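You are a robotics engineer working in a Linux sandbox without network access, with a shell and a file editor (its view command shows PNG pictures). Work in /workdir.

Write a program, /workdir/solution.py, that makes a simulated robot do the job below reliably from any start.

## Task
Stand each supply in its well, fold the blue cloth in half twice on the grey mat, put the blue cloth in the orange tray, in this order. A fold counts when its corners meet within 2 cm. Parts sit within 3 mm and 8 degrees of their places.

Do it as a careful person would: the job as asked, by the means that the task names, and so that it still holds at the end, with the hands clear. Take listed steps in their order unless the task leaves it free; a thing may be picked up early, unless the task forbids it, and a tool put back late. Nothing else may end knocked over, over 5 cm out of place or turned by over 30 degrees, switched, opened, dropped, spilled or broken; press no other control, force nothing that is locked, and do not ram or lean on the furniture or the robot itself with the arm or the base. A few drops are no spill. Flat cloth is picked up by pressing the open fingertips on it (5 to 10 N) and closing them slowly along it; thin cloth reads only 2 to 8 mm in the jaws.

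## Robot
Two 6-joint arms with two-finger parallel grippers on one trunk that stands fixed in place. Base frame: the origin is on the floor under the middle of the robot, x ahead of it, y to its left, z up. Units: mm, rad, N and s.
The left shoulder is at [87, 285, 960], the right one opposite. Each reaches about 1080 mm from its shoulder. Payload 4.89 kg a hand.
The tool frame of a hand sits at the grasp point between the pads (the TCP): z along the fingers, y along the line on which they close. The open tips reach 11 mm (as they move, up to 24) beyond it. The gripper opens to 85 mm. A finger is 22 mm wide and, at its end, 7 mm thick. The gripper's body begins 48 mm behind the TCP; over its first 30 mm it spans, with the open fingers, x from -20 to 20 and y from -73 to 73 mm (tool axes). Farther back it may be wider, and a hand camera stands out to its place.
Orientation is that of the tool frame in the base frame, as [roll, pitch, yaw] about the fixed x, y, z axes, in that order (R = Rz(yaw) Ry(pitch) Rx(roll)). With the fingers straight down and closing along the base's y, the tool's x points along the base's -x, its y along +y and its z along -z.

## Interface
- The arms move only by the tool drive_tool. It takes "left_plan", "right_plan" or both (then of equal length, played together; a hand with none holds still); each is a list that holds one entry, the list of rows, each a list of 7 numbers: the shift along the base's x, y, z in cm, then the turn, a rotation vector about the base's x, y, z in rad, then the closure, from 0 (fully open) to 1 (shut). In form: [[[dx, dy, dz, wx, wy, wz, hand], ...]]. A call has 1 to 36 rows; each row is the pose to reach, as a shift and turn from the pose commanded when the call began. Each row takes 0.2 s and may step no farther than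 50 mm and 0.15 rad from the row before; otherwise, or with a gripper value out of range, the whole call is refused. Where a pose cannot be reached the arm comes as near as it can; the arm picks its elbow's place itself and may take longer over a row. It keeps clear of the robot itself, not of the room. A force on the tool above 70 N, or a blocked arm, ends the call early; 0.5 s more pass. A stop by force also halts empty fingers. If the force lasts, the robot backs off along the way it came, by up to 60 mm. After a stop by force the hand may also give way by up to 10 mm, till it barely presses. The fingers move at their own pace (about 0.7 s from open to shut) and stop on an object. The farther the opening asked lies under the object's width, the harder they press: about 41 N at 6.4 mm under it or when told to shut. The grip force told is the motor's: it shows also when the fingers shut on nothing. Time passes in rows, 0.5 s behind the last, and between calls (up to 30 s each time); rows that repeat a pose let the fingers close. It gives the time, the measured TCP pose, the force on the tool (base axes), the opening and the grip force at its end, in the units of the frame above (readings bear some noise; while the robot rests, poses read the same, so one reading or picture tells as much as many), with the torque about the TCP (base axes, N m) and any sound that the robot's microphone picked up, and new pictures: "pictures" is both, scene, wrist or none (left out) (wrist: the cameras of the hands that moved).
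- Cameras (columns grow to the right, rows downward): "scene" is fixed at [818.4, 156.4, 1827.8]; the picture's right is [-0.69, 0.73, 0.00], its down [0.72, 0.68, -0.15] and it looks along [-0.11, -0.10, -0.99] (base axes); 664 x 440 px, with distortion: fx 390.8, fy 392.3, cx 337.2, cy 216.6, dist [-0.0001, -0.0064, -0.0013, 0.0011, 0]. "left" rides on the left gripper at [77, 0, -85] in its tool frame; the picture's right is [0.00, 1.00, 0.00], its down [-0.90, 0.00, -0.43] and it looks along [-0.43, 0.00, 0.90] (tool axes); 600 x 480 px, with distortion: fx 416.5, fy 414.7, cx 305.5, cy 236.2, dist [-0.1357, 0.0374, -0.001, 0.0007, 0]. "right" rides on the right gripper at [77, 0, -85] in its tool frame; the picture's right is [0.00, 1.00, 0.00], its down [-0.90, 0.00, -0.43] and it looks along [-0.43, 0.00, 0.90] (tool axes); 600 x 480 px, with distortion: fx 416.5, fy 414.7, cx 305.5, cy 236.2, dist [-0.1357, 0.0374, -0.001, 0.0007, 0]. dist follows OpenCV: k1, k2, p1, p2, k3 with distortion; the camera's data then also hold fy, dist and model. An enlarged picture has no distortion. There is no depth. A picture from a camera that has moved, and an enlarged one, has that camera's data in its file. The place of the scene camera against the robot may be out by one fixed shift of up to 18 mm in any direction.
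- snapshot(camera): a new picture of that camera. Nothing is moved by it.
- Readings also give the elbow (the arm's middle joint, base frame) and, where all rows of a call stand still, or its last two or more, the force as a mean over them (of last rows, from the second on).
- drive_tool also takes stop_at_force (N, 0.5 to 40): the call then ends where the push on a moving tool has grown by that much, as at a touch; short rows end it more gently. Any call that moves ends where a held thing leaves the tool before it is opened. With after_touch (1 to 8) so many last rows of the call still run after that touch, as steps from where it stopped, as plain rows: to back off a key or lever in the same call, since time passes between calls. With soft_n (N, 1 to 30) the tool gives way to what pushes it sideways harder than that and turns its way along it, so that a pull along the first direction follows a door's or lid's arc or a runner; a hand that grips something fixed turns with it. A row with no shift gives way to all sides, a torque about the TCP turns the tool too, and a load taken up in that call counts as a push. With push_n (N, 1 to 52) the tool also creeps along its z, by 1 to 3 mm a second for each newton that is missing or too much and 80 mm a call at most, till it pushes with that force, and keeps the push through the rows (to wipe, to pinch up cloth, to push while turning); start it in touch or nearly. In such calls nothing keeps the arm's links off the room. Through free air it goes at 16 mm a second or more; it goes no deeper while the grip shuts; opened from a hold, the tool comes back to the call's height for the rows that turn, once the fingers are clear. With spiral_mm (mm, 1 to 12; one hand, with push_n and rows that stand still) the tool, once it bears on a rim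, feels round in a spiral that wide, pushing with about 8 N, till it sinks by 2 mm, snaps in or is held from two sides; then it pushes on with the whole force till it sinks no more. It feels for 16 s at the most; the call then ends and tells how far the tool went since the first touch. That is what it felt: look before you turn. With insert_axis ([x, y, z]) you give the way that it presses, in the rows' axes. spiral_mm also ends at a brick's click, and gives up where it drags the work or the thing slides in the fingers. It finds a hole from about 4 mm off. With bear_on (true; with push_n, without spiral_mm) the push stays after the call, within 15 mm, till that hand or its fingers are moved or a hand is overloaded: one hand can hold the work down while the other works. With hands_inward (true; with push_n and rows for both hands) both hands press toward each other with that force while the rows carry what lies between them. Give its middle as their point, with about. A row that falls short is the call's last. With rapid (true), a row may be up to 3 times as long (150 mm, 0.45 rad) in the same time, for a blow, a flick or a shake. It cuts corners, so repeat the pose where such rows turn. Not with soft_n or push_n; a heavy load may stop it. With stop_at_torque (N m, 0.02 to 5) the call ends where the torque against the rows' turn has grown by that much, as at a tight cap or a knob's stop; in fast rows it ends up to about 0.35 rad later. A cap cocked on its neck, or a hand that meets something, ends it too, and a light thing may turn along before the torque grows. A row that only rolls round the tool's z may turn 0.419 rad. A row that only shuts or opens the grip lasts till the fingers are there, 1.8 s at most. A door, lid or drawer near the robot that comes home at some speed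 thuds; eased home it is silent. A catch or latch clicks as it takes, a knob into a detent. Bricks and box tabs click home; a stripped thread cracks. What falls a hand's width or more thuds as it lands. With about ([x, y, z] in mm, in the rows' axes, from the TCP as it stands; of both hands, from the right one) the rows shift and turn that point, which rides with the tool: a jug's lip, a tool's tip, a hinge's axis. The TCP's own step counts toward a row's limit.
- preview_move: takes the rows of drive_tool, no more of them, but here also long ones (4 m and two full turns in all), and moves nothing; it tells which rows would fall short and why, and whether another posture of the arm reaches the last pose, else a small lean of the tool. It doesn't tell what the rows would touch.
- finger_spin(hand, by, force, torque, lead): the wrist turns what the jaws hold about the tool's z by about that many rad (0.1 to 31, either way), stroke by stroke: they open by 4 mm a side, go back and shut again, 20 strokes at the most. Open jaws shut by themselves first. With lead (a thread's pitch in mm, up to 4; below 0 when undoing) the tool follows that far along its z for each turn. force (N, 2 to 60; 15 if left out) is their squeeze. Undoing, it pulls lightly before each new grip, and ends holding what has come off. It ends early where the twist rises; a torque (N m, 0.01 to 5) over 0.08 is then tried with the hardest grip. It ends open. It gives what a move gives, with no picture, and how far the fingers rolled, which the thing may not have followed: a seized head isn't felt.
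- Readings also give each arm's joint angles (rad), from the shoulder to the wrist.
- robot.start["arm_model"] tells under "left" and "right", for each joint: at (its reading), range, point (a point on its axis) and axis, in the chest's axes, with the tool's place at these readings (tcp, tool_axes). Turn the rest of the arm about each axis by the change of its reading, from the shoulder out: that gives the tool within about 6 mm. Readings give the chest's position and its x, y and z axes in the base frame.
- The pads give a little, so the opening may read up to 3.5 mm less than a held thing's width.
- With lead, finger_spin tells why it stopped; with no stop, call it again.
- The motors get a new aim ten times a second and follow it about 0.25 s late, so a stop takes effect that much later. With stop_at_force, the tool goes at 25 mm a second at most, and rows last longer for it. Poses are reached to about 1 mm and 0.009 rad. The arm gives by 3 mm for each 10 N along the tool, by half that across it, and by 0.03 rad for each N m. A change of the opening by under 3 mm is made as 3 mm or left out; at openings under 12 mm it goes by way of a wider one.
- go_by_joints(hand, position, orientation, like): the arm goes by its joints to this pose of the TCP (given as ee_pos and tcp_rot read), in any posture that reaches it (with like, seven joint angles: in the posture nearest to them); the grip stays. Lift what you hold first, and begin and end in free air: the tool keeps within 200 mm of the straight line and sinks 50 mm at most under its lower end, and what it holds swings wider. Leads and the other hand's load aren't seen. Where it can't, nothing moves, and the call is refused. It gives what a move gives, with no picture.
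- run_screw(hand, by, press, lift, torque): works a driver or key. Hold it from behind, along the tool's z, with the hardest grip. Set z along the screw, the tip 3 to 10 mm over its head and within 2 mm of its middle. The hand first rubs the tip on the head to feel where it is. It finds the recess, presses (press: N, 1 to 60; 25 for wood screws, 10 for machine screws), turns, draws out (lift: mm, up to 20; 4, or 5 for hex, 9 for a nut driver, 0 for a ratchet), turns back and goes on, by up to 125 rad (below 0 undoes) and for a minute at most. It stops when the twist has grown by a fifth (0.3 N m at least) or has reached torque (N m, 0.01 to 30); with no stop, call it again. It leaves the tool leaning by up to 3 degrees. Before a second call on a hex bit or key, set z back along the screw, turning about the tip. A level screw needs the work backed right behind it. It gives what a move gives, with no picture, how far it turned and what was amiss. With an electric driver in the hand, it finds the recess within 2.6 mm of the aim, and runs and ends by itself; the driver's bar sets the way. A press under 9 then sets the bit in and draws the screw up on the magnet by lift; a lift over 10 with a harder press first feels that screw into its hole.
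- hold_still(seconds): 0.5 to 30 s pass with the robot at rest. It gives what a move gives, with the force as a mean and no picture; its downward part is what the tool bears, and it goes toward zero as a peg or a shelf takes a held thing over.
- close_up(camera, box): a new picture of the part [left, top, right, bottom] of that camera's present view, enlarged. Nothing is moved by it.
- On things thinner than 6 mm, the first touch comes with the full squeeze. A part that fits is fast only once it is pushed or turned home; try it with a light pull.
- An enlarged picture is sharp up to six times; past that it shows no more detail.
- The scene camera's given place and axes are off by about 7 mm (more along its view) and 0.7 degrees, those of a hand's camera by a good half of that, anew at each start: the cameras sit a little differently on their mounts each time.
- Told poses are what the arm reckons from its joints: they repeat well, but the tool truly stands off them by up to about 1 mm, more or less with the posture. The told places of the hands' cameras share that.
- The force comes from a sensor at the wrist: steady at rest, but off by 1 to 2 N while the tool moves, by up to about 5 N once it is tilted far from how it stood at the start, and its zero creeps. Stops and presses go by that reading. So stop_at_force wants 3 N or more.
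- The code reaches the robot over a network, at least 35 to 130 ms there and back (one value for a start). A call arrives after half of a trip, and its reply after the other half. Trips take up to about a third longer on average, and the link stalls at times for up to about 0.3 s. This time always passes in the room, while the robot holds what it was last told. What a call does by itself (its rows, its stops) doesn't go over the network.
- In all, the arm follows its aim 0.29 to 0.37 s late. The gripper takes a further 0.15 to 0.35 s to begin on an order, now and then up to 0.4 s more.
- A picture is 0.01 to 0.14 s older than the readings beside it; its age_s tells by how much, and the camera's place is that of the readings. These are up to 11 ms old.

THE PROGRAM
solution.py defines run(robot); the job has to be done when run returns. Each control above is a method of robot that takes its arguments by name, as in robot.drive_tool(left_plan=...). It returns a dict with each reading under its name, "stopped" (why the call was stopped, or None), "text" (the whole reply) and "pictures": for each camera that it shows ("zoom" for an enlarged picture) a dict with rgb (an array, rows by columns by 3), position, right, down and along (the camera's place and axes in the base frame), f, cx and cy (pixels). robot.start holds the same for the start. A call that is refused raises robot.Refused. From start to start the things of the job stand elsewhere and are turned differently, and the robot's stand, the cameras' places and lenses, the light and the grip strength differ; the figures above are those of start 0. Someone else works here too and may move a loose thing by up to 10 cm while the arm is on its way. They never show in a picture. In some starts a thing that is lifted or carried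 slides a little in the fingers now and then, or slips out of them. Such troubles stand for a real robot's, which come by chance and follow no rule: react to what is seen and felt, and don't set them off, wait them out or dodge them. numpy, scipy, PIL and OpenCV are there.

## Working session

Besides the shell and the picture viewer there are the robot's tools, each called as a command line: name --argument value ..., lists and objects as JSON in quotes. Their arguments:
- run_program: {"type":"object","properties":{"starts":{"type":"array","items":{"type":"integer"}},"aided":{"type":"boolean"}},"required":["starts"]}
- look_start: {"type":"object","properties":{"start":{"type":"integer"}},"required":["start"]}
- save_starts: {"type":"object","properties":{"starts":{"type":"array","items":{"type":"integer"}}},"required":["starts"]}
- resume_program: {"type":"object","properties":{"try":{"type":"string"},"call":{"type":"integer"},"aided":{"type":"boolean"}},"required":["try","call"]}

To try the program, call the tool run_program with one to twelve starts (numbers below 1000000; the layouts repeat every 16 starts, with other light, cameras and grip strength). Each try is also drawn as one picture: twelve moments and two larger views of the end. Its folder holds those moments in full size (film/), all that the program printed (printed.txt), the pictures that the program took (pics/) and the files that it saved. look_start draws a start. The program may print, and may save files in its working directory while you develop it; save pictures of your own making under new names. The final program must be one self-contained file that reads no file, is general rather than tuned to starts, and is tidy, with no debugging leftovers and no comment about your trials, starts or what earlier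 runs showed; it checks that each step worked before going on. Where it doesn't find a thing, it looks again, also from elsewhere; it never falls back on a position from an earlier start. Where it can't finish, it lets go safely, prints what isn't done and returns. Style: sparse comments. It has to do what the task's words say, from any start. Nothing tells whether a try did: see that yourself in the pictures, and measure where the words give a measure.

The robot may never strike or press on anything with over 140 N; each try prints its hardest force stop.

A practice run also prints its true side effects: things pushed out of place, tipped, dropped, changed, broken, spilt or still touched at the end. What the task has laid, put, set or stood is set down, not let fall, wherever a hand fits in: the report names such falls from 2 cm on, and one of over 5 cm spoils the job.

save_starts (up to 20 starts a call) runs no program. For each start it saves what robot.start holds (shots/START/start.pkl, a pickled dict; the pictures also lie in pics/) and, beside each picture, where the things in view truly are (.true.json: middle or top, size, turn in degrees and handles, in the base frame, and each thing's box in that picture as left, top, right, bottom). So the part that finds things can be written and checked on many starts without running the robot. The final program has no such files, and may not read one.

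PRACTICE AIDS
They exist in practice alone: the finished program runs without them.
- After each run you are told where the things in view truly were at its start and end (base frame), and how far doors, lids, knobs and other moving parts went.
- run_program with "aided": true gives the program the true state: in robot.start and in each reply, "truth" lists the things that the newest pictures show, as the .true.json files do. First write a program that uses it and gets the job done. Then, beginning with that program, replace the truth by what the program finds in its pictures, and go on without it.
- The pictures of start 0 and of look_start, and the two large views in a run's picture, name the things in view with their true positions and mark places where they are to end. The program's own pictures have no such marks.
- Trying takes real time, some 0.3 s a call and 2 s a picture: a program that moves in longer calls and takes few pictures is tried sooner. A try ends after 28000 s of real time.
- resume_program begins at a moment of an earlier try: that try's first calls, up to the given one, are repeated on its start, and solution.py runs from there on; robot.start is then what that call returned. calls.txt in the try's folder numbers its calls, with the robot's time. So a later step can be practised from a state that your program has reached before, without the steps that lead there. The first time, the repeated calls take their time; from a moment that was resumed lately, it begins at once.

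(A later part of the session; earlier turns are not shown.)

```bash
cd /workdir && cat src/dbg.py src/exp.py src/logwrap.py src/off.py; cat lg.py seq.py; cat /tmp/t.py
```

```text
import time, pickle, os
T0 = time.time()
np.set_printoptions(precision=3, suppress=True, linewidth=200)
def note(*a):
    print(f"[{time.time()-T0:.0f}]", *[np.round(x,2) if isinstance(x,float) else x for x in a], flush=True)
def tthing(state, name):
    for t in state.get('truth') or []:
        if t['name'] == name: return t
def tcloth(state): return tthing(state,'blue cloth')
def rep(b, tag, hands=HANDS):
    s = b.state
    t = tcloth(s)
    extra = [l for l in s['text'].split('\n') if not any(l.startswith(k) for k in ('clock','left_','right_','chest','left joints','right joints'))]
    f=lambda v,n=0: ' '.join(f'{x:.{n}f}' for x in v)
    print(f"[{time.time()-T0:.0f}|{s.get('clock')}] {tag}:", *[f"{h[0].upper()}({f(b.pose(h)[:3],1)};{f(b.pose(h)[3:],2)}) F({f(s[h+'_ft_force'],1)}) w{s[h+'_gripper_width']}" for h in hands], *[e[:28] if 'as much' in e else e[:200] for e in extra], ('|'.join(f(c) for c in t['own_corners']), t['lies_open'], t['top_z']) if t and 'own_corners' in t else t or '', flush=True)
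def fix_start(robot):
    if 'arm_model' not in robot.start:
        robot.start['arm_model'] = pickle.load(open('/workdir/shots/0/start.pkl','rb'))['arm_model']
def layout():
    return int(os.getcwd().split('start')[-1].split('_')[0]) % 16
NKEEP=[0]
def keep(tag, obj):
    NKEEP[0]+=1
    pickle.dump(obj, open(f'k{NKEEP[0]:03d}_{tag}.pkl','wb'))
def vdump(b, views): return [(v.picture, v.camera, b.error[v.camera]) for v in views]
QUICK=False
def peek(be, cams=('scene',)):
    for c in cams:
        if c=='scene': be.body.enlarge(be.scene, be.square(be.middle, 200, be.z))
        else: be.body.look(c)
def tr(b):
    t=tcloth(b.robot.snapshot(camera='scene')) if b.robot.start.get('truth') else None
    if t: note('TRUE', '|'.join(' '.join(f'{x:.0f}' for x in c) for c in t['own_corners']), t['lies_open'], t['top_z'])
def save_bench(be):
    d={k:v for k,v in be.__dict__.items() if k not in('body','plan','scene','watch','views')}
    pickle.dump((d, vdump(be.body,be.watch), be.body.error), open('bench.pkl','wb'))
def load_bench(b, path):
    d,w,e=pickle.load(open(path,'rb'))
    be=Bench.__new__(Bench); be.__dict__.update(d); be.body=b; b.error.update(e); be.plan=Planner(b,be.table)
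    be.watch=[View(*x) for x in w]; be.scene=be.watch[0]; return be
def get_bench(b):
    import glob
    if b.robot.start['clock']>1:
        n=os.getcwd().split('start')[-1].split('_')[0]
        return load_bench(b, sorted(glob.glob(f'/workdir/runs/*_start{n}/bench.pkl'))[-1])
    be=Bench(b); be.calibrate(); save_bench(be); return be
def variant():
    q=open('/workdir/variants.txt').read().strip().split('\n')
    open('/workdir/variants.txt','w').write('\n'.join(q[1:] or q))
    note('VARIANT',q[0]); return eval('dict('+q[0]+')')
def gaps(b):
    c=np.array(tcloth(b.robot.snapshot(camera='scene'))['own_corners']); note('GAPS', *[f'{i}{j}:{norm(c[i]-c[j]):.0f}' for i,j in combinations(range(4),2)])
def seen(c, views, sight, near):
    b=c.body; t=tcloth(b.robot.snapshot(camera='scene')) if b.robot.start.get('truth') else None
    keep("look", (vdump(b, views), c.bench.white, near, c.z, t, c.open_side))
    sh=sight.shape()
    note(f'SEEN k{NKEEP[0]}', sh.centre.round(), sh.sides.round(), round(area(sh.outline)/62500,2), tfmt(t))
def tfmt(t):
    if not t: return ''
    c=np.array(t['own_corners'])
    return '|'.join(' '.join(f'{x:.0f}' for x in k) for k in c)+f" open {t['lies_open']} gaps "+' '.join(f'{norm(c[i]-c[j]):.0f}' for i,j in ((0,1),(2,3),(0,3),(1,2),(0,2),(1,3)))
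def rel(c, tag, d):
    t=tcloth(c.body.robot.snapshot(camera='scene'))
    if t:
        k=np.array(t['own_corners']); d=unit(d); q=(k[:,:2]-k[:,:2].mean(0))@np.array([d,across(d)]).T
        note('REL',tag,'|'.join(f'{a:.0f} {b:.0f} {z-743:.0f}' for (a,b),z in zip(q,k[:,2])), tfmt(t).split('open')[1])
LEAD1=0.;LEAD2=2.

QUICK=True
def run(robot):
    global SPREAD, CORNER_INSET
    b = Body(robot)
    be = get_bench(b)
    be.plan.things=np.array([[*be.middle+turned([30,y],be.angle),790,45] for y in (230,280,330,380,430)])
    c = Cloth(be)
    if layout()%2==0: SPREAD=SPREAD._replace(opening=36.); CORNER_INSET=21.
    def inspect(near,tag):
        be.plan.park(); vs=[b.enlarge(be.scene,be.square(near,110,be.z))]
        S=Sight(vs,be.white,near,c.z+4); sh=S.shape(); m,hv=fit_sheet(sh); K=m+np.sign(hv@c.open_side)@hv
        for tgt,d,sls in ((m,260,(.15,.3)),(K,200,(.9,.75,.6))):
          for sl,sw,h in product(sls,(0,.4,-.4,.8,-.8,1.5,-1.5,3),HANDS):
            pose=be.plan.camera_pose(h,at(tgt,c.z),heading(-c.open_side)+sw,sl,d,0.1)
            if pose[2]>790 and be.plan.clear(h,pose) is not None and be.plan.travel({h:pose},85):
                b.grip([h],85); v=b.look(h); vs.append(b.enlarge(v,be.square(tgt,80 if d>250 else 35,c.z))); break
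          be.plan.park()
        keep(tag,(vdump(b,vs),be.white,near,c.z,tcloth(robot.snapshot(camera='scene')),c.open_side))
        return sh
    while time.time()-T0<1500:
        sh=c.spread()
        if not c.fold_once(sh): continue
        sh=c.look().shape(); rel(c,'F1',c.open_side); o=c.open_side
        if sh.sides[1]>145 or not c.fold_again(sh): continue
        sh=c.look().shape(); rel(c,'F2',c.open_side)
        if sh.sides[0]>160: continue
        inspect(sh.centre,'quarter')
        tray=c.stow(sh); be.plan.park(); rel(c,'TRAY',c.open_side)
        sh=inspect(tray,'tray')
        c.carry(sh,None); be.plan.park(); rel(c,'BACK',c.open_side)

_run = run
def run(robot):
    import sys, traceback
    keep = sys.stdout
    sys.stdout = open('log.txt', 'w', buffering=1)
    fix_start(robot)
    try:
        _run(robot)
    except Exception:
        traceback.print_exc(file=sys.stdout); traceback.print_exc(file=keep)
    finally:
        sys.stdout = keep
import sys, json, pickle, glob, os
sys.path.insert(0,'/workdir')
from mont import montage
import numpy as np, cv2
def load(*names):
    g={}
    for n in names: exec(compile(open('/workdir/src/'+n).read(),n,'exec'),g)
    return g
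def pic(path):
    path=path.replace('.png','')
    d=json.load(open(path+'.json')); d['rgb']=cv2.imread(path+'.png')[:,:,::-1].copy(); return d
def shot(i): return pickle.load(open(f'/workdir/shots/{i}/start.pkl','rb'))
def truth(i):
    out={}
    for c in ('scene','left','right'):
        for t in json.load(open(f'/workdir/shots/{i}/pics/000_{c}.true.json'))['things']: out[t['name']]=t
    return out
def show(ims,cols,w,labels=None): cv2.imwrite('/workdir/view/m.png',montage([np.ascontiguousarray(i[:,:,::-1]) if i.ndim==3 else i for i in ims],cols,w,labels))
import sys,re
pat=sys.argv[1]
for r in sys.argv[2:]:
    print('==',r); st=[]
    for l in open(f'/workdir/runs/{r}/log.txt'):
        l=l.rstrip()
        if 'stretch' in l: st.append(l.split()[-1]); continue
        if st and 'stretch' in pat: print('  stretch',' '.join(st))
        st=[]
        if re.search(pat+'|Error|Traceback|File ',l):
            l=re.sub(r'np.float64|array|\.0\b|\'','',l); l=re.sub(r'^\[\d+\|?','[',l); l=re.sub(r'\s+',' ',l); l=re.sub(r'(\d{2,})\.\d*',r'\1',l)
            print(l[:260])
# rectified scene close-ups of runs, one row per run:  seq.py W half run...
import sys; sys.path.insert(0,'/workdir/src')
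from off import *
g=load('a_base.py'); globals().update(g)
W=int(sys.argv[1]); rows=[]
for r in sys.argv[2:]:
    r,*sl=r.split(':')
    s=int(r.split('start')[1].split('_')[0])%16; mid=np.array(truth(s)['grey mat']['top'][:2]); row=[]
    for f in sorted(glob.glob(f'/workdir/runs/{r}/pics/*zoom*.png')):
        p=pic(f)
        if p['position'][2]>1400:
            v=View(p,'scene'); G=Grid(mid,195,390/W,np.pi/2-np.pi/4*(s==4))
            if not v.shows(at(mid,744)): continue
            im=v.sample(at(G.points,744)); im=np.clip(im*(105/np.median(im.mean(-1))),0,255).astype(np.uint8)[:,::-1]
            row.append((im,f"{r.split('start')[1]}:{os.path.basename(f)[:3]}"))
    if sl: row=row[int(sl[0] or 0):int(sl[1]) if len(sl)>1 and sl[1] else None]
    rows.append(row)
n=min(max(map(len,rows)),2000//W); ims=[];lab=[]
for row in rows:
    row+= [(np.zeros_like(row[0][0]),'')]*(-len(row)%n)
    ims+=[a for a,b in row]; lab+=[b for a,b in row]
show(ims,n,W,lab)
import sys; sys.path.insert(0,'/workdir/src')
from off import *
import time
g=load('a_base.py','b_plan.py','c_room.py','d_see.py','e_cloth.py','dbg.py'); globals().update(g)
class R: pass
for s in (0,1,4,5,7,11,14,15):
    r=R(); r.start=shot(s); b=Body(r); be=load_bench(b,f'/workdir/runs/011_start{s}/bench.pkl')
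    be.plan.things=np.array([[*be.middle+turned([30,y],be.angle),790,45] for y in (230,280,330,380,430)])
    vs,wh,near,z=pickle.load(open(f'/workdir/runs/011_start{s}/k001_look.pkl','rb'))
    S=Sight([View(*x) for x in vs],wh,near,z)
    C=Cloth(be); print('start',s); tray,a=find_tray(be.scene,be) or (be.middle+turned([-15,-320],be.angle),be.angle)
    g['note']=lambda *a: print(round(time.time()-T0,1),a[1:3]) if a[0]=='plan' else None
    p,h,j=max(C.moves(S,S.shape()),key=lambda m:m[0]); C.carrier.course([h],j)
    m=be.middle-(40 if s==4 else 10)*along(be.angle); u=along(be.angle)*125; v=across(u)
    fr,an=C.carrier.course([centre_line(m,sg*l,w,16) for l,w in ((u,v),(v,u)) for sg in (1,-1)],FIRST_FOLD)
    m=np.mean([p[:2] for p in fr[-1].values()],0)+along(an)*45; print('  ',turned(m-be.middle,-be.angle),an-be.angle)
    x=C.carrier.course([centre_line(m,sg*across(along(an))*125,along(an)*60,10) for sg in (1,-1)],SECOND_FOLD)
    if not x: continue
    fr,an=x;m=np.mean([p[:2] for p in fr[-1].values()],0)+along(an)*45
    b.aim={h:be.plan.drawn_back(h) for h in HANDS}
    for q in (1,-1):
        d=along(an+q*np.pi/4)*88
        C.carrier.course([[corner_hold(m-d,d,28,np.pi/2)]],CARRY,[(0,tray,a+np.pi/4+k*np.pi/2) for k in range(4)])
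```

run_program --starts '[0,1,2,3,5,7,14,15]' --aided true

```text
start 0: the program ran to its end; ended at 1275 s after 554 calls; force stops 0; side effects: none; picture: runs/022_start0/film.png
truly, at the start (base frame, mm): glue stick middle [796.0, 233.0, 784.0], turned -140.0 degrees; small alcohol bottle middle [713.0, 355.0, 792.0], turned -173.0 degrees; grease pot middle [834.0, 333.0, 768.0], turned -11.0 degrees; dust brush middle [747.0, 413.0, 779.0], turned -75.0 degrees; scouring block middle [739.0, 298.0, 770.0], turned -80.0 degrees; blue cloth middle [824.0, -6.0, 763.0], its own corners [[841.0, 119.0, 757.0], [834.0, 20.0, 743.0], [895.0, -69.0, 765.0], [726.0, 4.0, 743.0]], 31% lying open; grey mat top [865.0, 0.0, 742.0], turned -90.0 degrees; care tray top [850.0, -320.0, 744.0], turned -90.0 degrees
truly, at the end (base frame, mm): glue stick middle [796.0, 233.0, 784.0], turned -140.0 degrees; small alcohol bottle middle [713.0, 355.0, 792.0], turned -173.0 degrees; grease pot middle [834.0, 333.0, 768.0], turned -11.0 degrees; dust brush middle [747.0, 413.0, 779.0], turned -75.0 degrees; scouring block middle [739.0, 298.0, 770.0], turned -80.0 degrees; blue cloth middle [857.0, 8.0, 758.0], its own corners [[766.0, -2.0, 743.0], [815.0, -20.0, 744.0], [874.0, 14.0, 743.0], [798.0, 10.0, 749.0]], 23% lying open; grey mat top [865.0, 0.0, 742.0], turned -90.0 degrees; care tray top [846.0, -316.0, 744.0], turned -89.0 degrees

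start 1: the program ran to its end; ended at 927 s after 417 calls; force stops 0; side effects: none; picture: runs/022_start1/film.png
truly, at the start (base frame, mm): glue stick middle [794.0, 115.0, 784.0], turned 122.0 degrees; small alcohol bottle middle [672.0, 215.0, 792.0], turned 138.0 degrees; grease pot middle [664.0, 287.0, 768.0], turned -35.0 degrees; dust brush middle [751.0, 188.0, 779.0], turned -66.0 degrees; scouring block middle [697.0, 140.0, 770.0], turned 72.0 degrees; blue cloth middle [818.0, -71.0, 761.0], its own corners [[837.0, 34.0, 743.0], [848.0, -62.0, 743.0], [885.0, -140.0, 743.0], [724.0, -72.0, 743.0]], 30% lying open; grey mat top [815.0, -100.0, 742.0], turned -90.0 degrees; care tray top [800.0, -420.0, 744.0], turned -90.0 degrees; orange tray middle [800.0, -420.0, 751.0], turned -90.0 degrees
truly, at the end (base frame, mm): glue stick middle [794.0, 115.0, 784.0], turned 122.0 degrees; small alcohol bottle middle [672.0, 215.0, 792.0], turned 138.0 degrees; grease pot middle [664.0, 287.0, 768.0], turned -35.0 degrees; dust brush middle [751.0, 188.0, 779.0], turned -66.0 degrees; scouring block middle [697.0, 140.0, 770.0], turned 72.0 degrees; blue cloth middle [803.0, -94.0, 756.0], its own corners [[802.0, -73.0, 743.0], [801.0, -102.0, 747.0], [832.0, -34.0, 743.0], [839.0, -40.0, 743.0]], 24% lying open; grey mat top [815.0, -100.0, 742.0], turned -90.0 degrees; care tray top [796.0, -423.0, 744.0], turned -91.0 degrees; orange tray middle [796.0, -423.0, 751.0], turned -91.0 degrees

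start 2: the program ran to its end; ended at 651 s after 308 calls; force stops 0; side effects: none; picture: runs/022_start2/film.png
truly, at the start (base frame, mm): glue stick middle [742.0, 267.0, 784.0], turned -133.0 degrees; small alcohol bottle middle [747.0, 171.0, 792.0], turned 13.0 degrees; grease pot middle [691.0, 213.0, 768.0], turned 10.0 degrees; dust brush middle [749.0, 341.0, 779.0], turned -82.0 degrees; scouring block middle [667.0, 461.0, 770.0], turned -125.0 degrees; blue cloth middle [765.0, -79.0, 760.0], its own corners [[751.0, 22.0, 743.0], [792.0, -55.0, 743.0], [854.0, -129.0, 743.0], [676.0, -105.0, 743.0]], 30% lying open; grey mat top [815.0, -50.0, 742.0], turned -90.0 degrees; care tray top [800.0, -370.0, 744.0], turned -90.0 degrees; orange tray middle [800.0, -370.0, 751.0], turned -90.0 degrees
truly, at the end (base frame, mm): glue stick middle [742.0, 267.0, 784.0], turned -133.0 degrees; small alcohol bottle middle [747.0, 171.0, 792.0], turned 13.0 degrees; grease pot middle [691.0, 213.0, 768.0], turned 10.0 degrees; dust brush middle [749.0, 341.0, 779.0], turned -82.0 degrees; scouring block middle [667.0, 461.0, 770.0], turned -125.0 degrees; blue cloth middle [803.0, -46.0, 754.0], its own corners [[807.0, 1.0, 743.0], [794.0, -12.0, 744.0], [823.0, 30.0, 747.0], [820.0, 31.0, 748.0]], 25% lying open; grey mat top [815.0, -50.0, 742.0], turned -90.0 degrees; care tray top [817.0, -378.0, 744.0], turned -89.0 degrees

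start 3: the program ran to its end; ended at 1421 s after 568 calls; force stops 0; side effects: none; picture: runs/022_start3/film.png
truly, at the start (base frame, mm): glue stick middle [828.0, 563.0, 784.0], turned 91.0 degrees; small alcohol bottle middle [681.0, 275.0, 792.0], turned -94.0 degrees; grease pot middle [685.0, 467.0, 768.0], turned -75.0 degrees; dust brush middle [654.0, 393.0, 779.0], turned -100.0 degrees; scouring block middle [707.0, 333.0, 770.0], turned 101.0 degrees; blue cloth middle [755.0, 26.0, 760.0], its own corners [[741.0, 140.0, 744.0], [780.0, 48.0, 743.0], [845.0, -38.0, 743.0], [661.0, 13.0, 743.0]], 30% lying open; grey mat top [815.0, 50.0, 742.0], turned -90.0 degrees; care tray top [800.0, -270.0, 744.0], turned -90.0 degrees; orange tray middle [800.0, -270.0, 751.0], turned -90.0 degrees
truly, at the end (base frame, mm): glue stick middle [828.0, 563.0, 784.0], turned 91.0 degrees; small alcohol bottle middle [682.0, 275.0, 792.0], turned -95.0 degrees; grease pot middle [685.0, 467.0, 768.0], turned -75.0 degrees; dust brush middle [654.0, 393.0, 779.0], turned -100.0 degrees; scouring block middle [707.0, 333.0, 770.0], turned 101.0 degrees; blue cloth middle [818.0, 39.0, 750.0], its own corners [[848.0, 163.0, 743.0], [738.0, 125.0, 760.0], [751.0, -84.0, 765.0], [817.0, -56.0, 754.0]], 58% lying open; grey mat top [815.0, 50.0, 742.0], turned -90.0 degrees; orange tray middle [800.0, -270.0, 751.0], turned -90.0 degrees
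Traceback (most recent call last):
  File "solution.py", line 1158, in run
    _run(robot)
    ~~~~^^^^^^^
  File "solution.py", line 1140, in run
    sh=c.spread()
  File "solution.py", line 1015, in spread
    raise Failure("the cloth could not be spread")
<run_path>.Failure: the cloth could not be spread

start 5: the program ran to its end; ended at 1202 s after 529 calls; force stops 0; side effects: none; picture: runs/022_start5/film.png
truly, at the start (base frame, mm): glue stick middle [771.0, 306.0, 784.0], turned 52.0 degrees; small alcohol bottle middle [735.0, 197.0, 793.0], turned -2.0 degrees; grease pot middle [708.0, 483.0, 768.0], turned -30.0 degrees; dust brush middle [827.0, 461.0, 779.0], turned -52.0 degrees; scouring block middle [696.0, 377.0, 770.0], turned 158.0 degrees; blue cloth middle [908.0, -4.0, 760.0], its own corners [[872.0, 100.0, 743.0], [911.0, 12.0, 743.0], [1003.0, -34.0, 743.0], [819.0, -42.0, 743.0]], 31% lying open; grey mat top [865.0, 0.0, 742.0], turned -90.0 degrees; care tray top [850.0, -320.0, 744.0], turned -90.0 degrees
truly, at the end (base frame, mm): glue stick middle [771.0, 306.0, 784.0], turned 52.0 degrees; small alcohol bottle middle [735.0, 197.0, 793.0], turned -2.0 degrees; grease pot middle [708.0, 483.0, 768.0], turned -30.0 degrees; dust brush middle [827.0, 461.0, 779.0], turned -52.0 degrees; scouring block middle [696.0, 377.0, 770.0], turned 158.0 degrees; blue cloth middle [858.0, 24.0, 753.0], its own corners [[816.0, -53.0, 747.0], [816.0, -37.0, 749.0], [833.0, -15.0, 743.0], [838.0, -27.0, 745.0]], 25% lying open; grey mat top [865.0, 0.0, 742.0], turned -90.0 degrees; care tray top [836.0, -332.0, 744.0], turned -94.0 degrees

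start 7: the program ran to its end; ended at 1085 s after 491 calls; force stops 0; side effects: care cloth is still touched; picture: runs/022_start7/film.png
truly, at the start (base frame, mm): glue stick middle [852.0, 297.0, 784.0], turned 159.0 degrees; small alcohol bottle middle [743.0, 312.0, 792.0], turned 167.0 degrees; grease pot middle [729.0, 189.0, 768.0], turned 4.0 degrees; dust brush middle [691.0, 273.0, 779.0], turned -114.0 degrees; scouring block middle [757.0, 388.0, 770.0], turned 93.0 degrees; blue cloth middle [865.0, -102.0, 759.0], its own corners [[881.0, 14.0, 744.0], [892.0, -81.0, 743.0], [944.0, -158.0, 743.0], [764.0, -114.0, 743.0]], 32% lying open; grey mat top [865.0, -100.0, 742.0], turned -90.0 degrees; care tray top [850.0, -420.0, 744.0], turned -90.0 degrees; orange tray middle [850.0, -420.0, 751.0], turned -90.0 degrees
truly, at the end (base frame, mm): glue stick middle [852.0, 297.0, 784.0], turned 159.0 degrees; small alcohol bottle middle [743.0, 312.0, 792.0], turned 167.0 degrees; grease pot middle [729.0, 189.0, 768.0], turned 4.0 degrees; dust brush middle [691.0, 273.0, 779.0], turned -114.0 degrees; scouring block middle [757.0, 388.0, 770.0], turned 93.0 degrees; blue cloth middle [752.0, -108.0, 751.0], its own corners [[914.0, -154.0, 744.0], [749.0, -49.0, 743.0], [646.0, -55.0, 717.0], [768.0, -170.0, 743.0]], 56% lying open; grey mat top [865.0, -100.0, 742.0], turned -90.0 degrees; care tray top [841.0, -427.0, 744.0], turned -91.0 degrees; orange tray middle [841.0, -427.0, 751.0], turned -91.0 degrees
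Traceback (most recent call last):
  File "solution.py", line 1158, in run
    _run(robot)
    ~~~~^^^^^^^
  File "solution.py", line 1140, in run
    sh=c.spread()
  File "solution.py", line 1015, in spread
    raise Failure("the cloth could not be spread")
<run_path>.Failure: the cloth could not be spread

start 14: the program ran to its end; ended at 1223 s after 517 calls; force stops 0; side effects: none; picture: runs/022_start14/film.png
truly, at the start (base frame, mm): glue stick middle [708.0, 268.0, 784.0], turned 149.0 degrees; small alcohol bottle middle [743.0, 350.0, 792.0], turned 128.0 degrees; grease pot middle [633.0, 201.0, 768.0], turned 135.0 degrees; dust brush middle [754.0, 402.0, 779.0], turned -92.0 degrees; scouring block middle [638.0, 325.0, 770.0], turned -11.0 degrees; blue cloth middle [827.0, 24.0, 760.0], its own corners [[838.0, 137.0, 744.0], [839.0, 51.0, 743.0], [913.0, -40.0, 743.0], [756.0, -18.0, 743.0]], 33% lying open; grey mat top [815.0, 0.0, 742.0], turned -90.0 degrees; care tray top [800.0, -320.0, 744.0], turned -90.0 degrees; orange tray middle [800.0, -320.0, 751.0], turned -90.0 degrees
truly, at the end (base frame, mm): glue stick middle [708.0, 268.0, 784.0], turned 149.0 degrees; small alcohol bottle middle [743.0, 350.0, 792.0], turned 128.0 degrees; grease pot middle [633.0, 201.0, 768.0], turned 135.0 degrees; dust brush middle [754.0, 402.0, 779.0], turned -92.0 degrees; scouring block middle [638.0, 325.0, 770.0], turned -11.0 degrees; blue cloth middle [831.0, -38.0, 759.0], its own corners [[899.0, -159.0, 743.0], [832.0, -81.0, 743.0], [782.0, 16.0, 752.0], [837.0, -5.0, 773.0]], 27% lying open; grey mat top [815.0, 0.0, 742.0], turned -90.0 degrees; care tray top [828.0, -335.0, 744.0], turned -84.0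 degrees

start 15: the program ran to its end; ended at 726 s after 335 calls; force stops 0; side effects: none; picture: runs/022_start15/film.png
truly, at the start (base frame, mm): glue stick middle [806.0, 561.0, 784.0], turned 32.0 degrees; small alcohol bottle middle [760.0, 321.0, 792.0], turned 116.0 degrees; grease pot middle [662.0, 326.0, 768.0], turned -140.0 degrees; dust brush middle [734.0, 387.0, 779.0], turned -81.0 degrees; scouring block middle [724.0, 594.0, 770.0], turned 3.0 degrees; blue cloth middle [800.0, 70.0, 760.0], its own corners [[870.0, 169.0, 743.0], [819.0, 89.0, 743.0], [870.0, -8.0, 743.0], [696.0, 70.0, 743.0]], 34% lying open; grey mat top [815.0, 50.0, 742.0], turned -90.0 degrees; care tray top [800.0, -270.0, 744.0], turned -90.0 degrees
truly, at the end (base frame, mm): glue stick middle [806.0, 561.0, 784.0], turned 32.0 degrees; small alcohol bottle middle [760.0, 321.0, 792.0], turned 116.0 degrees; grease pot middle [662.0, 326.0, 768.0], turned -140.0 degrees; dust brush middle [734.0, 387.0, 779.0], turned -81.0 degrees; scouring block middle [724.0, 594.0, 770.0], turned 3.0 degrees; blue cloth middle [809.0, 45.0, 752.0], its own corners [[804.0, -13.0, 744.0], [774.0, -20.0, 751.0], [766.0, 4.0, 743.0], [771.0, 48.0, 743.0]], 30% lying open; grey mat top [815.0, 50.0, 742.0], turned -90.0 degrees; care tray top [834.0, -267.0, 744.0], turned -86.0 degrees
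```

```bash
cd /workdir && for s in 0 1 2 3 5 7 14 15; do echo == $s; grep -E "REL|MOVE|STOPPED|TROUBLE" runs/022_start$s/log.txt | sed -E 's/^\[[0-9|.]+\] //; s/array//g' | awk '{ if ($1=="MOVE") {printf "%s ", ($4=="250.0,"?"S":($4=="320.0,"?"T":"D"))} else if ($1=="STOPPED:") {printf "! "} else if ($1=="TRAVEL") {printf "TT "} else print substr($0,1,120) }'; echo; done
```

```text
== 0
S S ! S S S S S S S D S REL F1 -5 -129 5|-1 125 0|4 129 0|3 -126 7  0.51 gaps 254 255 9 6 258 251
REL F2 34 9 3|24 -9 0|-20 -18 0|-38 18 0  0.28 gaps 21 40 73 45 60 68
REL TRAY 51 -0 -2|80 -24 0|-58 2 3|-74 22 11  0.3 gaps 37 26 128 141 110 161
REL BACK 16 -14 8|104 19 7|-56 -7 0|-63 3 10  0.36 gaps 94 16 81 162 73 168
S S ! S S S ! S S S S S S S S S REL F1 8 134 0|-6 -114 8|4 -122 19|-6 102 5  0.49 gaps 249 224 36 16 257 216
REL F2 8 -14 0|11 -4 0|-23 -0 3|3 18 12  0.26 gaps 10 33 34 34 34 26
REL TRAY 7 -40 2|21 -2 2|-18 53 2|-10 -12 6  0.24 gaps 40 65 33 68 96 33
REL BACK 2 -47 0|21 2 1|-13 61 0|-10 -15 6  0.23 gaps 52 76 35 68 109 35

== 1
S REL F1 0 -131 0|-6 124 3|3 130 5|3 -123 2  0.52 gaps 255 253 9 11 261 247
REL F2 6 2 5|1 0 0|-9 -3 1|3 0 6  0.27 gaps 7 13 4 10 16 6
REL TRAY 6 30 2|-12 20 2|6 -78 2|0 28 3  0.24 gaps 21 106 6 101 109 15
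REL BACK -4 26 1|-13 18 0|24 -68 0|-7 24 3  0.23 gaps 12 97 4 94 98 9
S S S S S S S ! D S S S S S ! S REL F1 18 -124 0|21 125 3|-26 126 0|-12 -126 0  0.48 gaps 249 252 30 47 254 253
REL F2 -14 21 0|-9 -7 0|11 -13 0|13 -0 0  0.29 gaps 28 13 34 21 42 23
REL TRAY -14 23 2|-16 7 2|9 -10 3|21 -20 2  0.26 gaps 16 15 55 30 41 45
REL BACK -16 -11 0|-17 -40 4|13 28 0|20 22 0  0.24 gaps 29 9 50 75 49 73

== 2
S S REL F1 -1 -130 1|-5 123 1|3 131 0|3 -123 0  0.51 gaps 253 254 8 11 261 246
REL F2 11 -1 5|-4 3 1|-15 1 0|8 -3 11  0.26 gaps 17 26 7 11 27 17
REL TRAY 13 2 8|-8 -1 4|-15 -2 2|10 1 12  0.25 gaps 21 27 5 7 28 20
REL BACK 16 -1 0|-4 -9 2|-17 3 0|5 7 1  0.25 gaps 22 22 13 17 32 19
S S S S S S S REL F1 -6 -127 1|16 122 0|5 129 0|-15 -125 0  0.48 gaps 251 255 9 13 257 249
REL F2 -9 19 0|-19 -12 0|13 -6 1|15 -1 2  0.28 gaps 33 6 31 33 34 36
REL TRAY 4 -14 2|-8 -25 4|5 19 5|0 19 7  0.24 gaps 16 5 34 46 33 45
REL BACK -4 -12 0|-17 -25 1|12 18 4|9 19 5  0.25 gaps 18 3 33 51 33 50

== 3
S S S S S S REL F1 15 121 0|-16 132 1|5 -122 6|-3 -132 0  0.51 gaps 33 14 254 255 243 264
REL F2 -3 -2 0|22 -28 0|-20 12 5|1 18 4  0.3 gaps 36 21 21 58 23 51
REL TRAY -6 -60 2|5 -47 2|-10 52 4|11 55 2  0.26 gaps 17 21 117 101 113 103
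REL BACK 3 -19 0|23 -40 0|-26 20 0|0 39 1  0.19 gaps 30 33 57 78 49 82
S ! S S S S S S S S D S S S S S S S S S S S S S S S 
== 5
S REL F1 -2 131 0|0 123 0|1 -129 5|0 -126 3  0.51 gaps 8 4 257 252 260 249
REL F2 4 -6 0|4 -2 3|-11 3 0|3 5 0  0.28 gaps 5 14 11 16 16 8
REL TRAY 16 -31 2|10 -29 3|-35 39 2|9 22 2  0.25 gaps 6 47 53 81 86 50
REL BACK 13 -29 0|6 -26 1|-25 22 0|7 33 3  0.24 gaps 8 35 63 57 64 59
S ! S S REL F1 3 125 5|-8 -110 1|2 -136 0|3 120 3  0.52 gaps 236 256 5 27 261 231
REL F2 4 -14 2|-16 30 2|10 -3 0|2 -14 0  0.28 gaps 48 13 2 42 13 48
REL TRAY 6 -16 2|-25 9 14|19 12 2|-0 -5 2  0.25 gaps 42 26 13 45 32 31
REL BACK 1 -14 0|-21 15 8|21 7 0|-1 -7 0  0.25 gaps 37 25 7 43 29 31
S ! S S S S ! S S S S S S REL F1 3 124 8|5 117 1|-8 -124 11|0 -117 12  0.48 gaps 10 11 241 242 248 234
REL F2 -0 -14 9|-4 -0 2|-1 1 0|6 14 2  0.26 gaps 16 15 30 4 18 17
REL TRAY 4 -16 9|-6 -4 3|-1 4 2|3 17 4  0.25 gaps 16 14 34 9 22 23
REL BACK 7 -21 4|-4 -10 6|-8 18 0|4 13 2  0.25 gaps 16 13 34 28 42 24

== 7
S REL F1 -2 -130 1|-3 123 1|2 129 4|2 -122 3  0.52 gaps 253 251 8 8 258 246
REL F2 6 -2 0|10 -3 0|6 -7 3|-21 11 0  0.27 gaps 4 32 29 6 6 33
REL TRAY 25 21 3|-9 -27 2|-10 -29 3|-6 35 2  0.24 gaps 59 64 35 2 61 62
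REL BACK 27 14 0|-11 -25 0|-14 -27 1|-2 38 0  0.23 gaps 54 67 38 4 58 64
S ! S ! S ! S ! S ! S ! S ! S S S S S ! S ! S S ! S S S S D S S S 
== 14
S S S S S REL F1 11 120 0|14 116 1|8 -134 2|-34 -103 1  0.49 gaps 5 52 228 250 254 224
REL F2 1 -17 1|-4 -12 8|-4 -7 0|8 36 1  0.26 gaps 10 45 53 9 10 49
REL TRAY -0 -20 2|3 -14 8|-6 -10 2|4 45 3  0.26 gaps 9 56 65 11 11 60
REL BACK -5 -47 0|-7 -44 2|-2 67 0|14 24 11  0.25 gaps 5 47 74 110 114 71
S S S S S S S S ! ! S S ! S S S S S S S S REL F1 -15 -115 0|-27 78 11|40 123 9|1 -87 22  0.41 gaps 194 214 39 82 245 168
REL F2 9 5 0|30 -27 0|-32 32 4|-8 -10 16  0.27 gaps 38 50 28 86 50 45
REL TRAY 116 -0 1|43 -29 3|-107 12 2|-53 17 28  0.29 gaps 78 60 172 156 223 110
REL BACK 116 -28 0|13 -21 0|-91 12 9|-37 36 30  0.27 gaps 103 63 169 109 211 82

== 15
S S S REL F1 -0 -127 10|-0 -129 3|-1 128 0|2 127 0  0.5 gaps 7 4 253 257 255 255
REL F2 -13 3 0|11 26 0|4 -14 0|-2 -15 0  0.28 gaps 33 6 21 41 25 42
REL TRAY -3 2 2|13 31 4|2 -17 2|-12 -17 2  0.27 gaps 33 14 21 49 20 54
REL BACK -5 4 0|16 30 0|8 -24 0|-19 -10 0  0.28 gaps 34 30 19 54 31 53
S S S S S S S REL F1 -17 -135 0|-7 116 11|2 135 17|22 -115 0  0.52 gaps 251 251 44 22 271 233
REL F2 24 21 0|6 -4 6|11 -27 7|-41 9 4  0.32 gaps 31 63 66 24 50 48
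REL TRAY 28 14 5|10 -9 2|2 -41 8|-40 36 2  0.29 gaps 29 88 71 34 62 66
REL BACK 30 5 1|14 -21 8|-8 -10 0|-36 25 0  0.3 gaps 32 44 69 27 42 69
```

```bash
cd /workdir && python3 seq.py 165 022_start0:0:24 022_start3:0:24 022_start14:0:24 022_start15:0:12 022_start2:0:12 && echo ok
```

```text
ok
```

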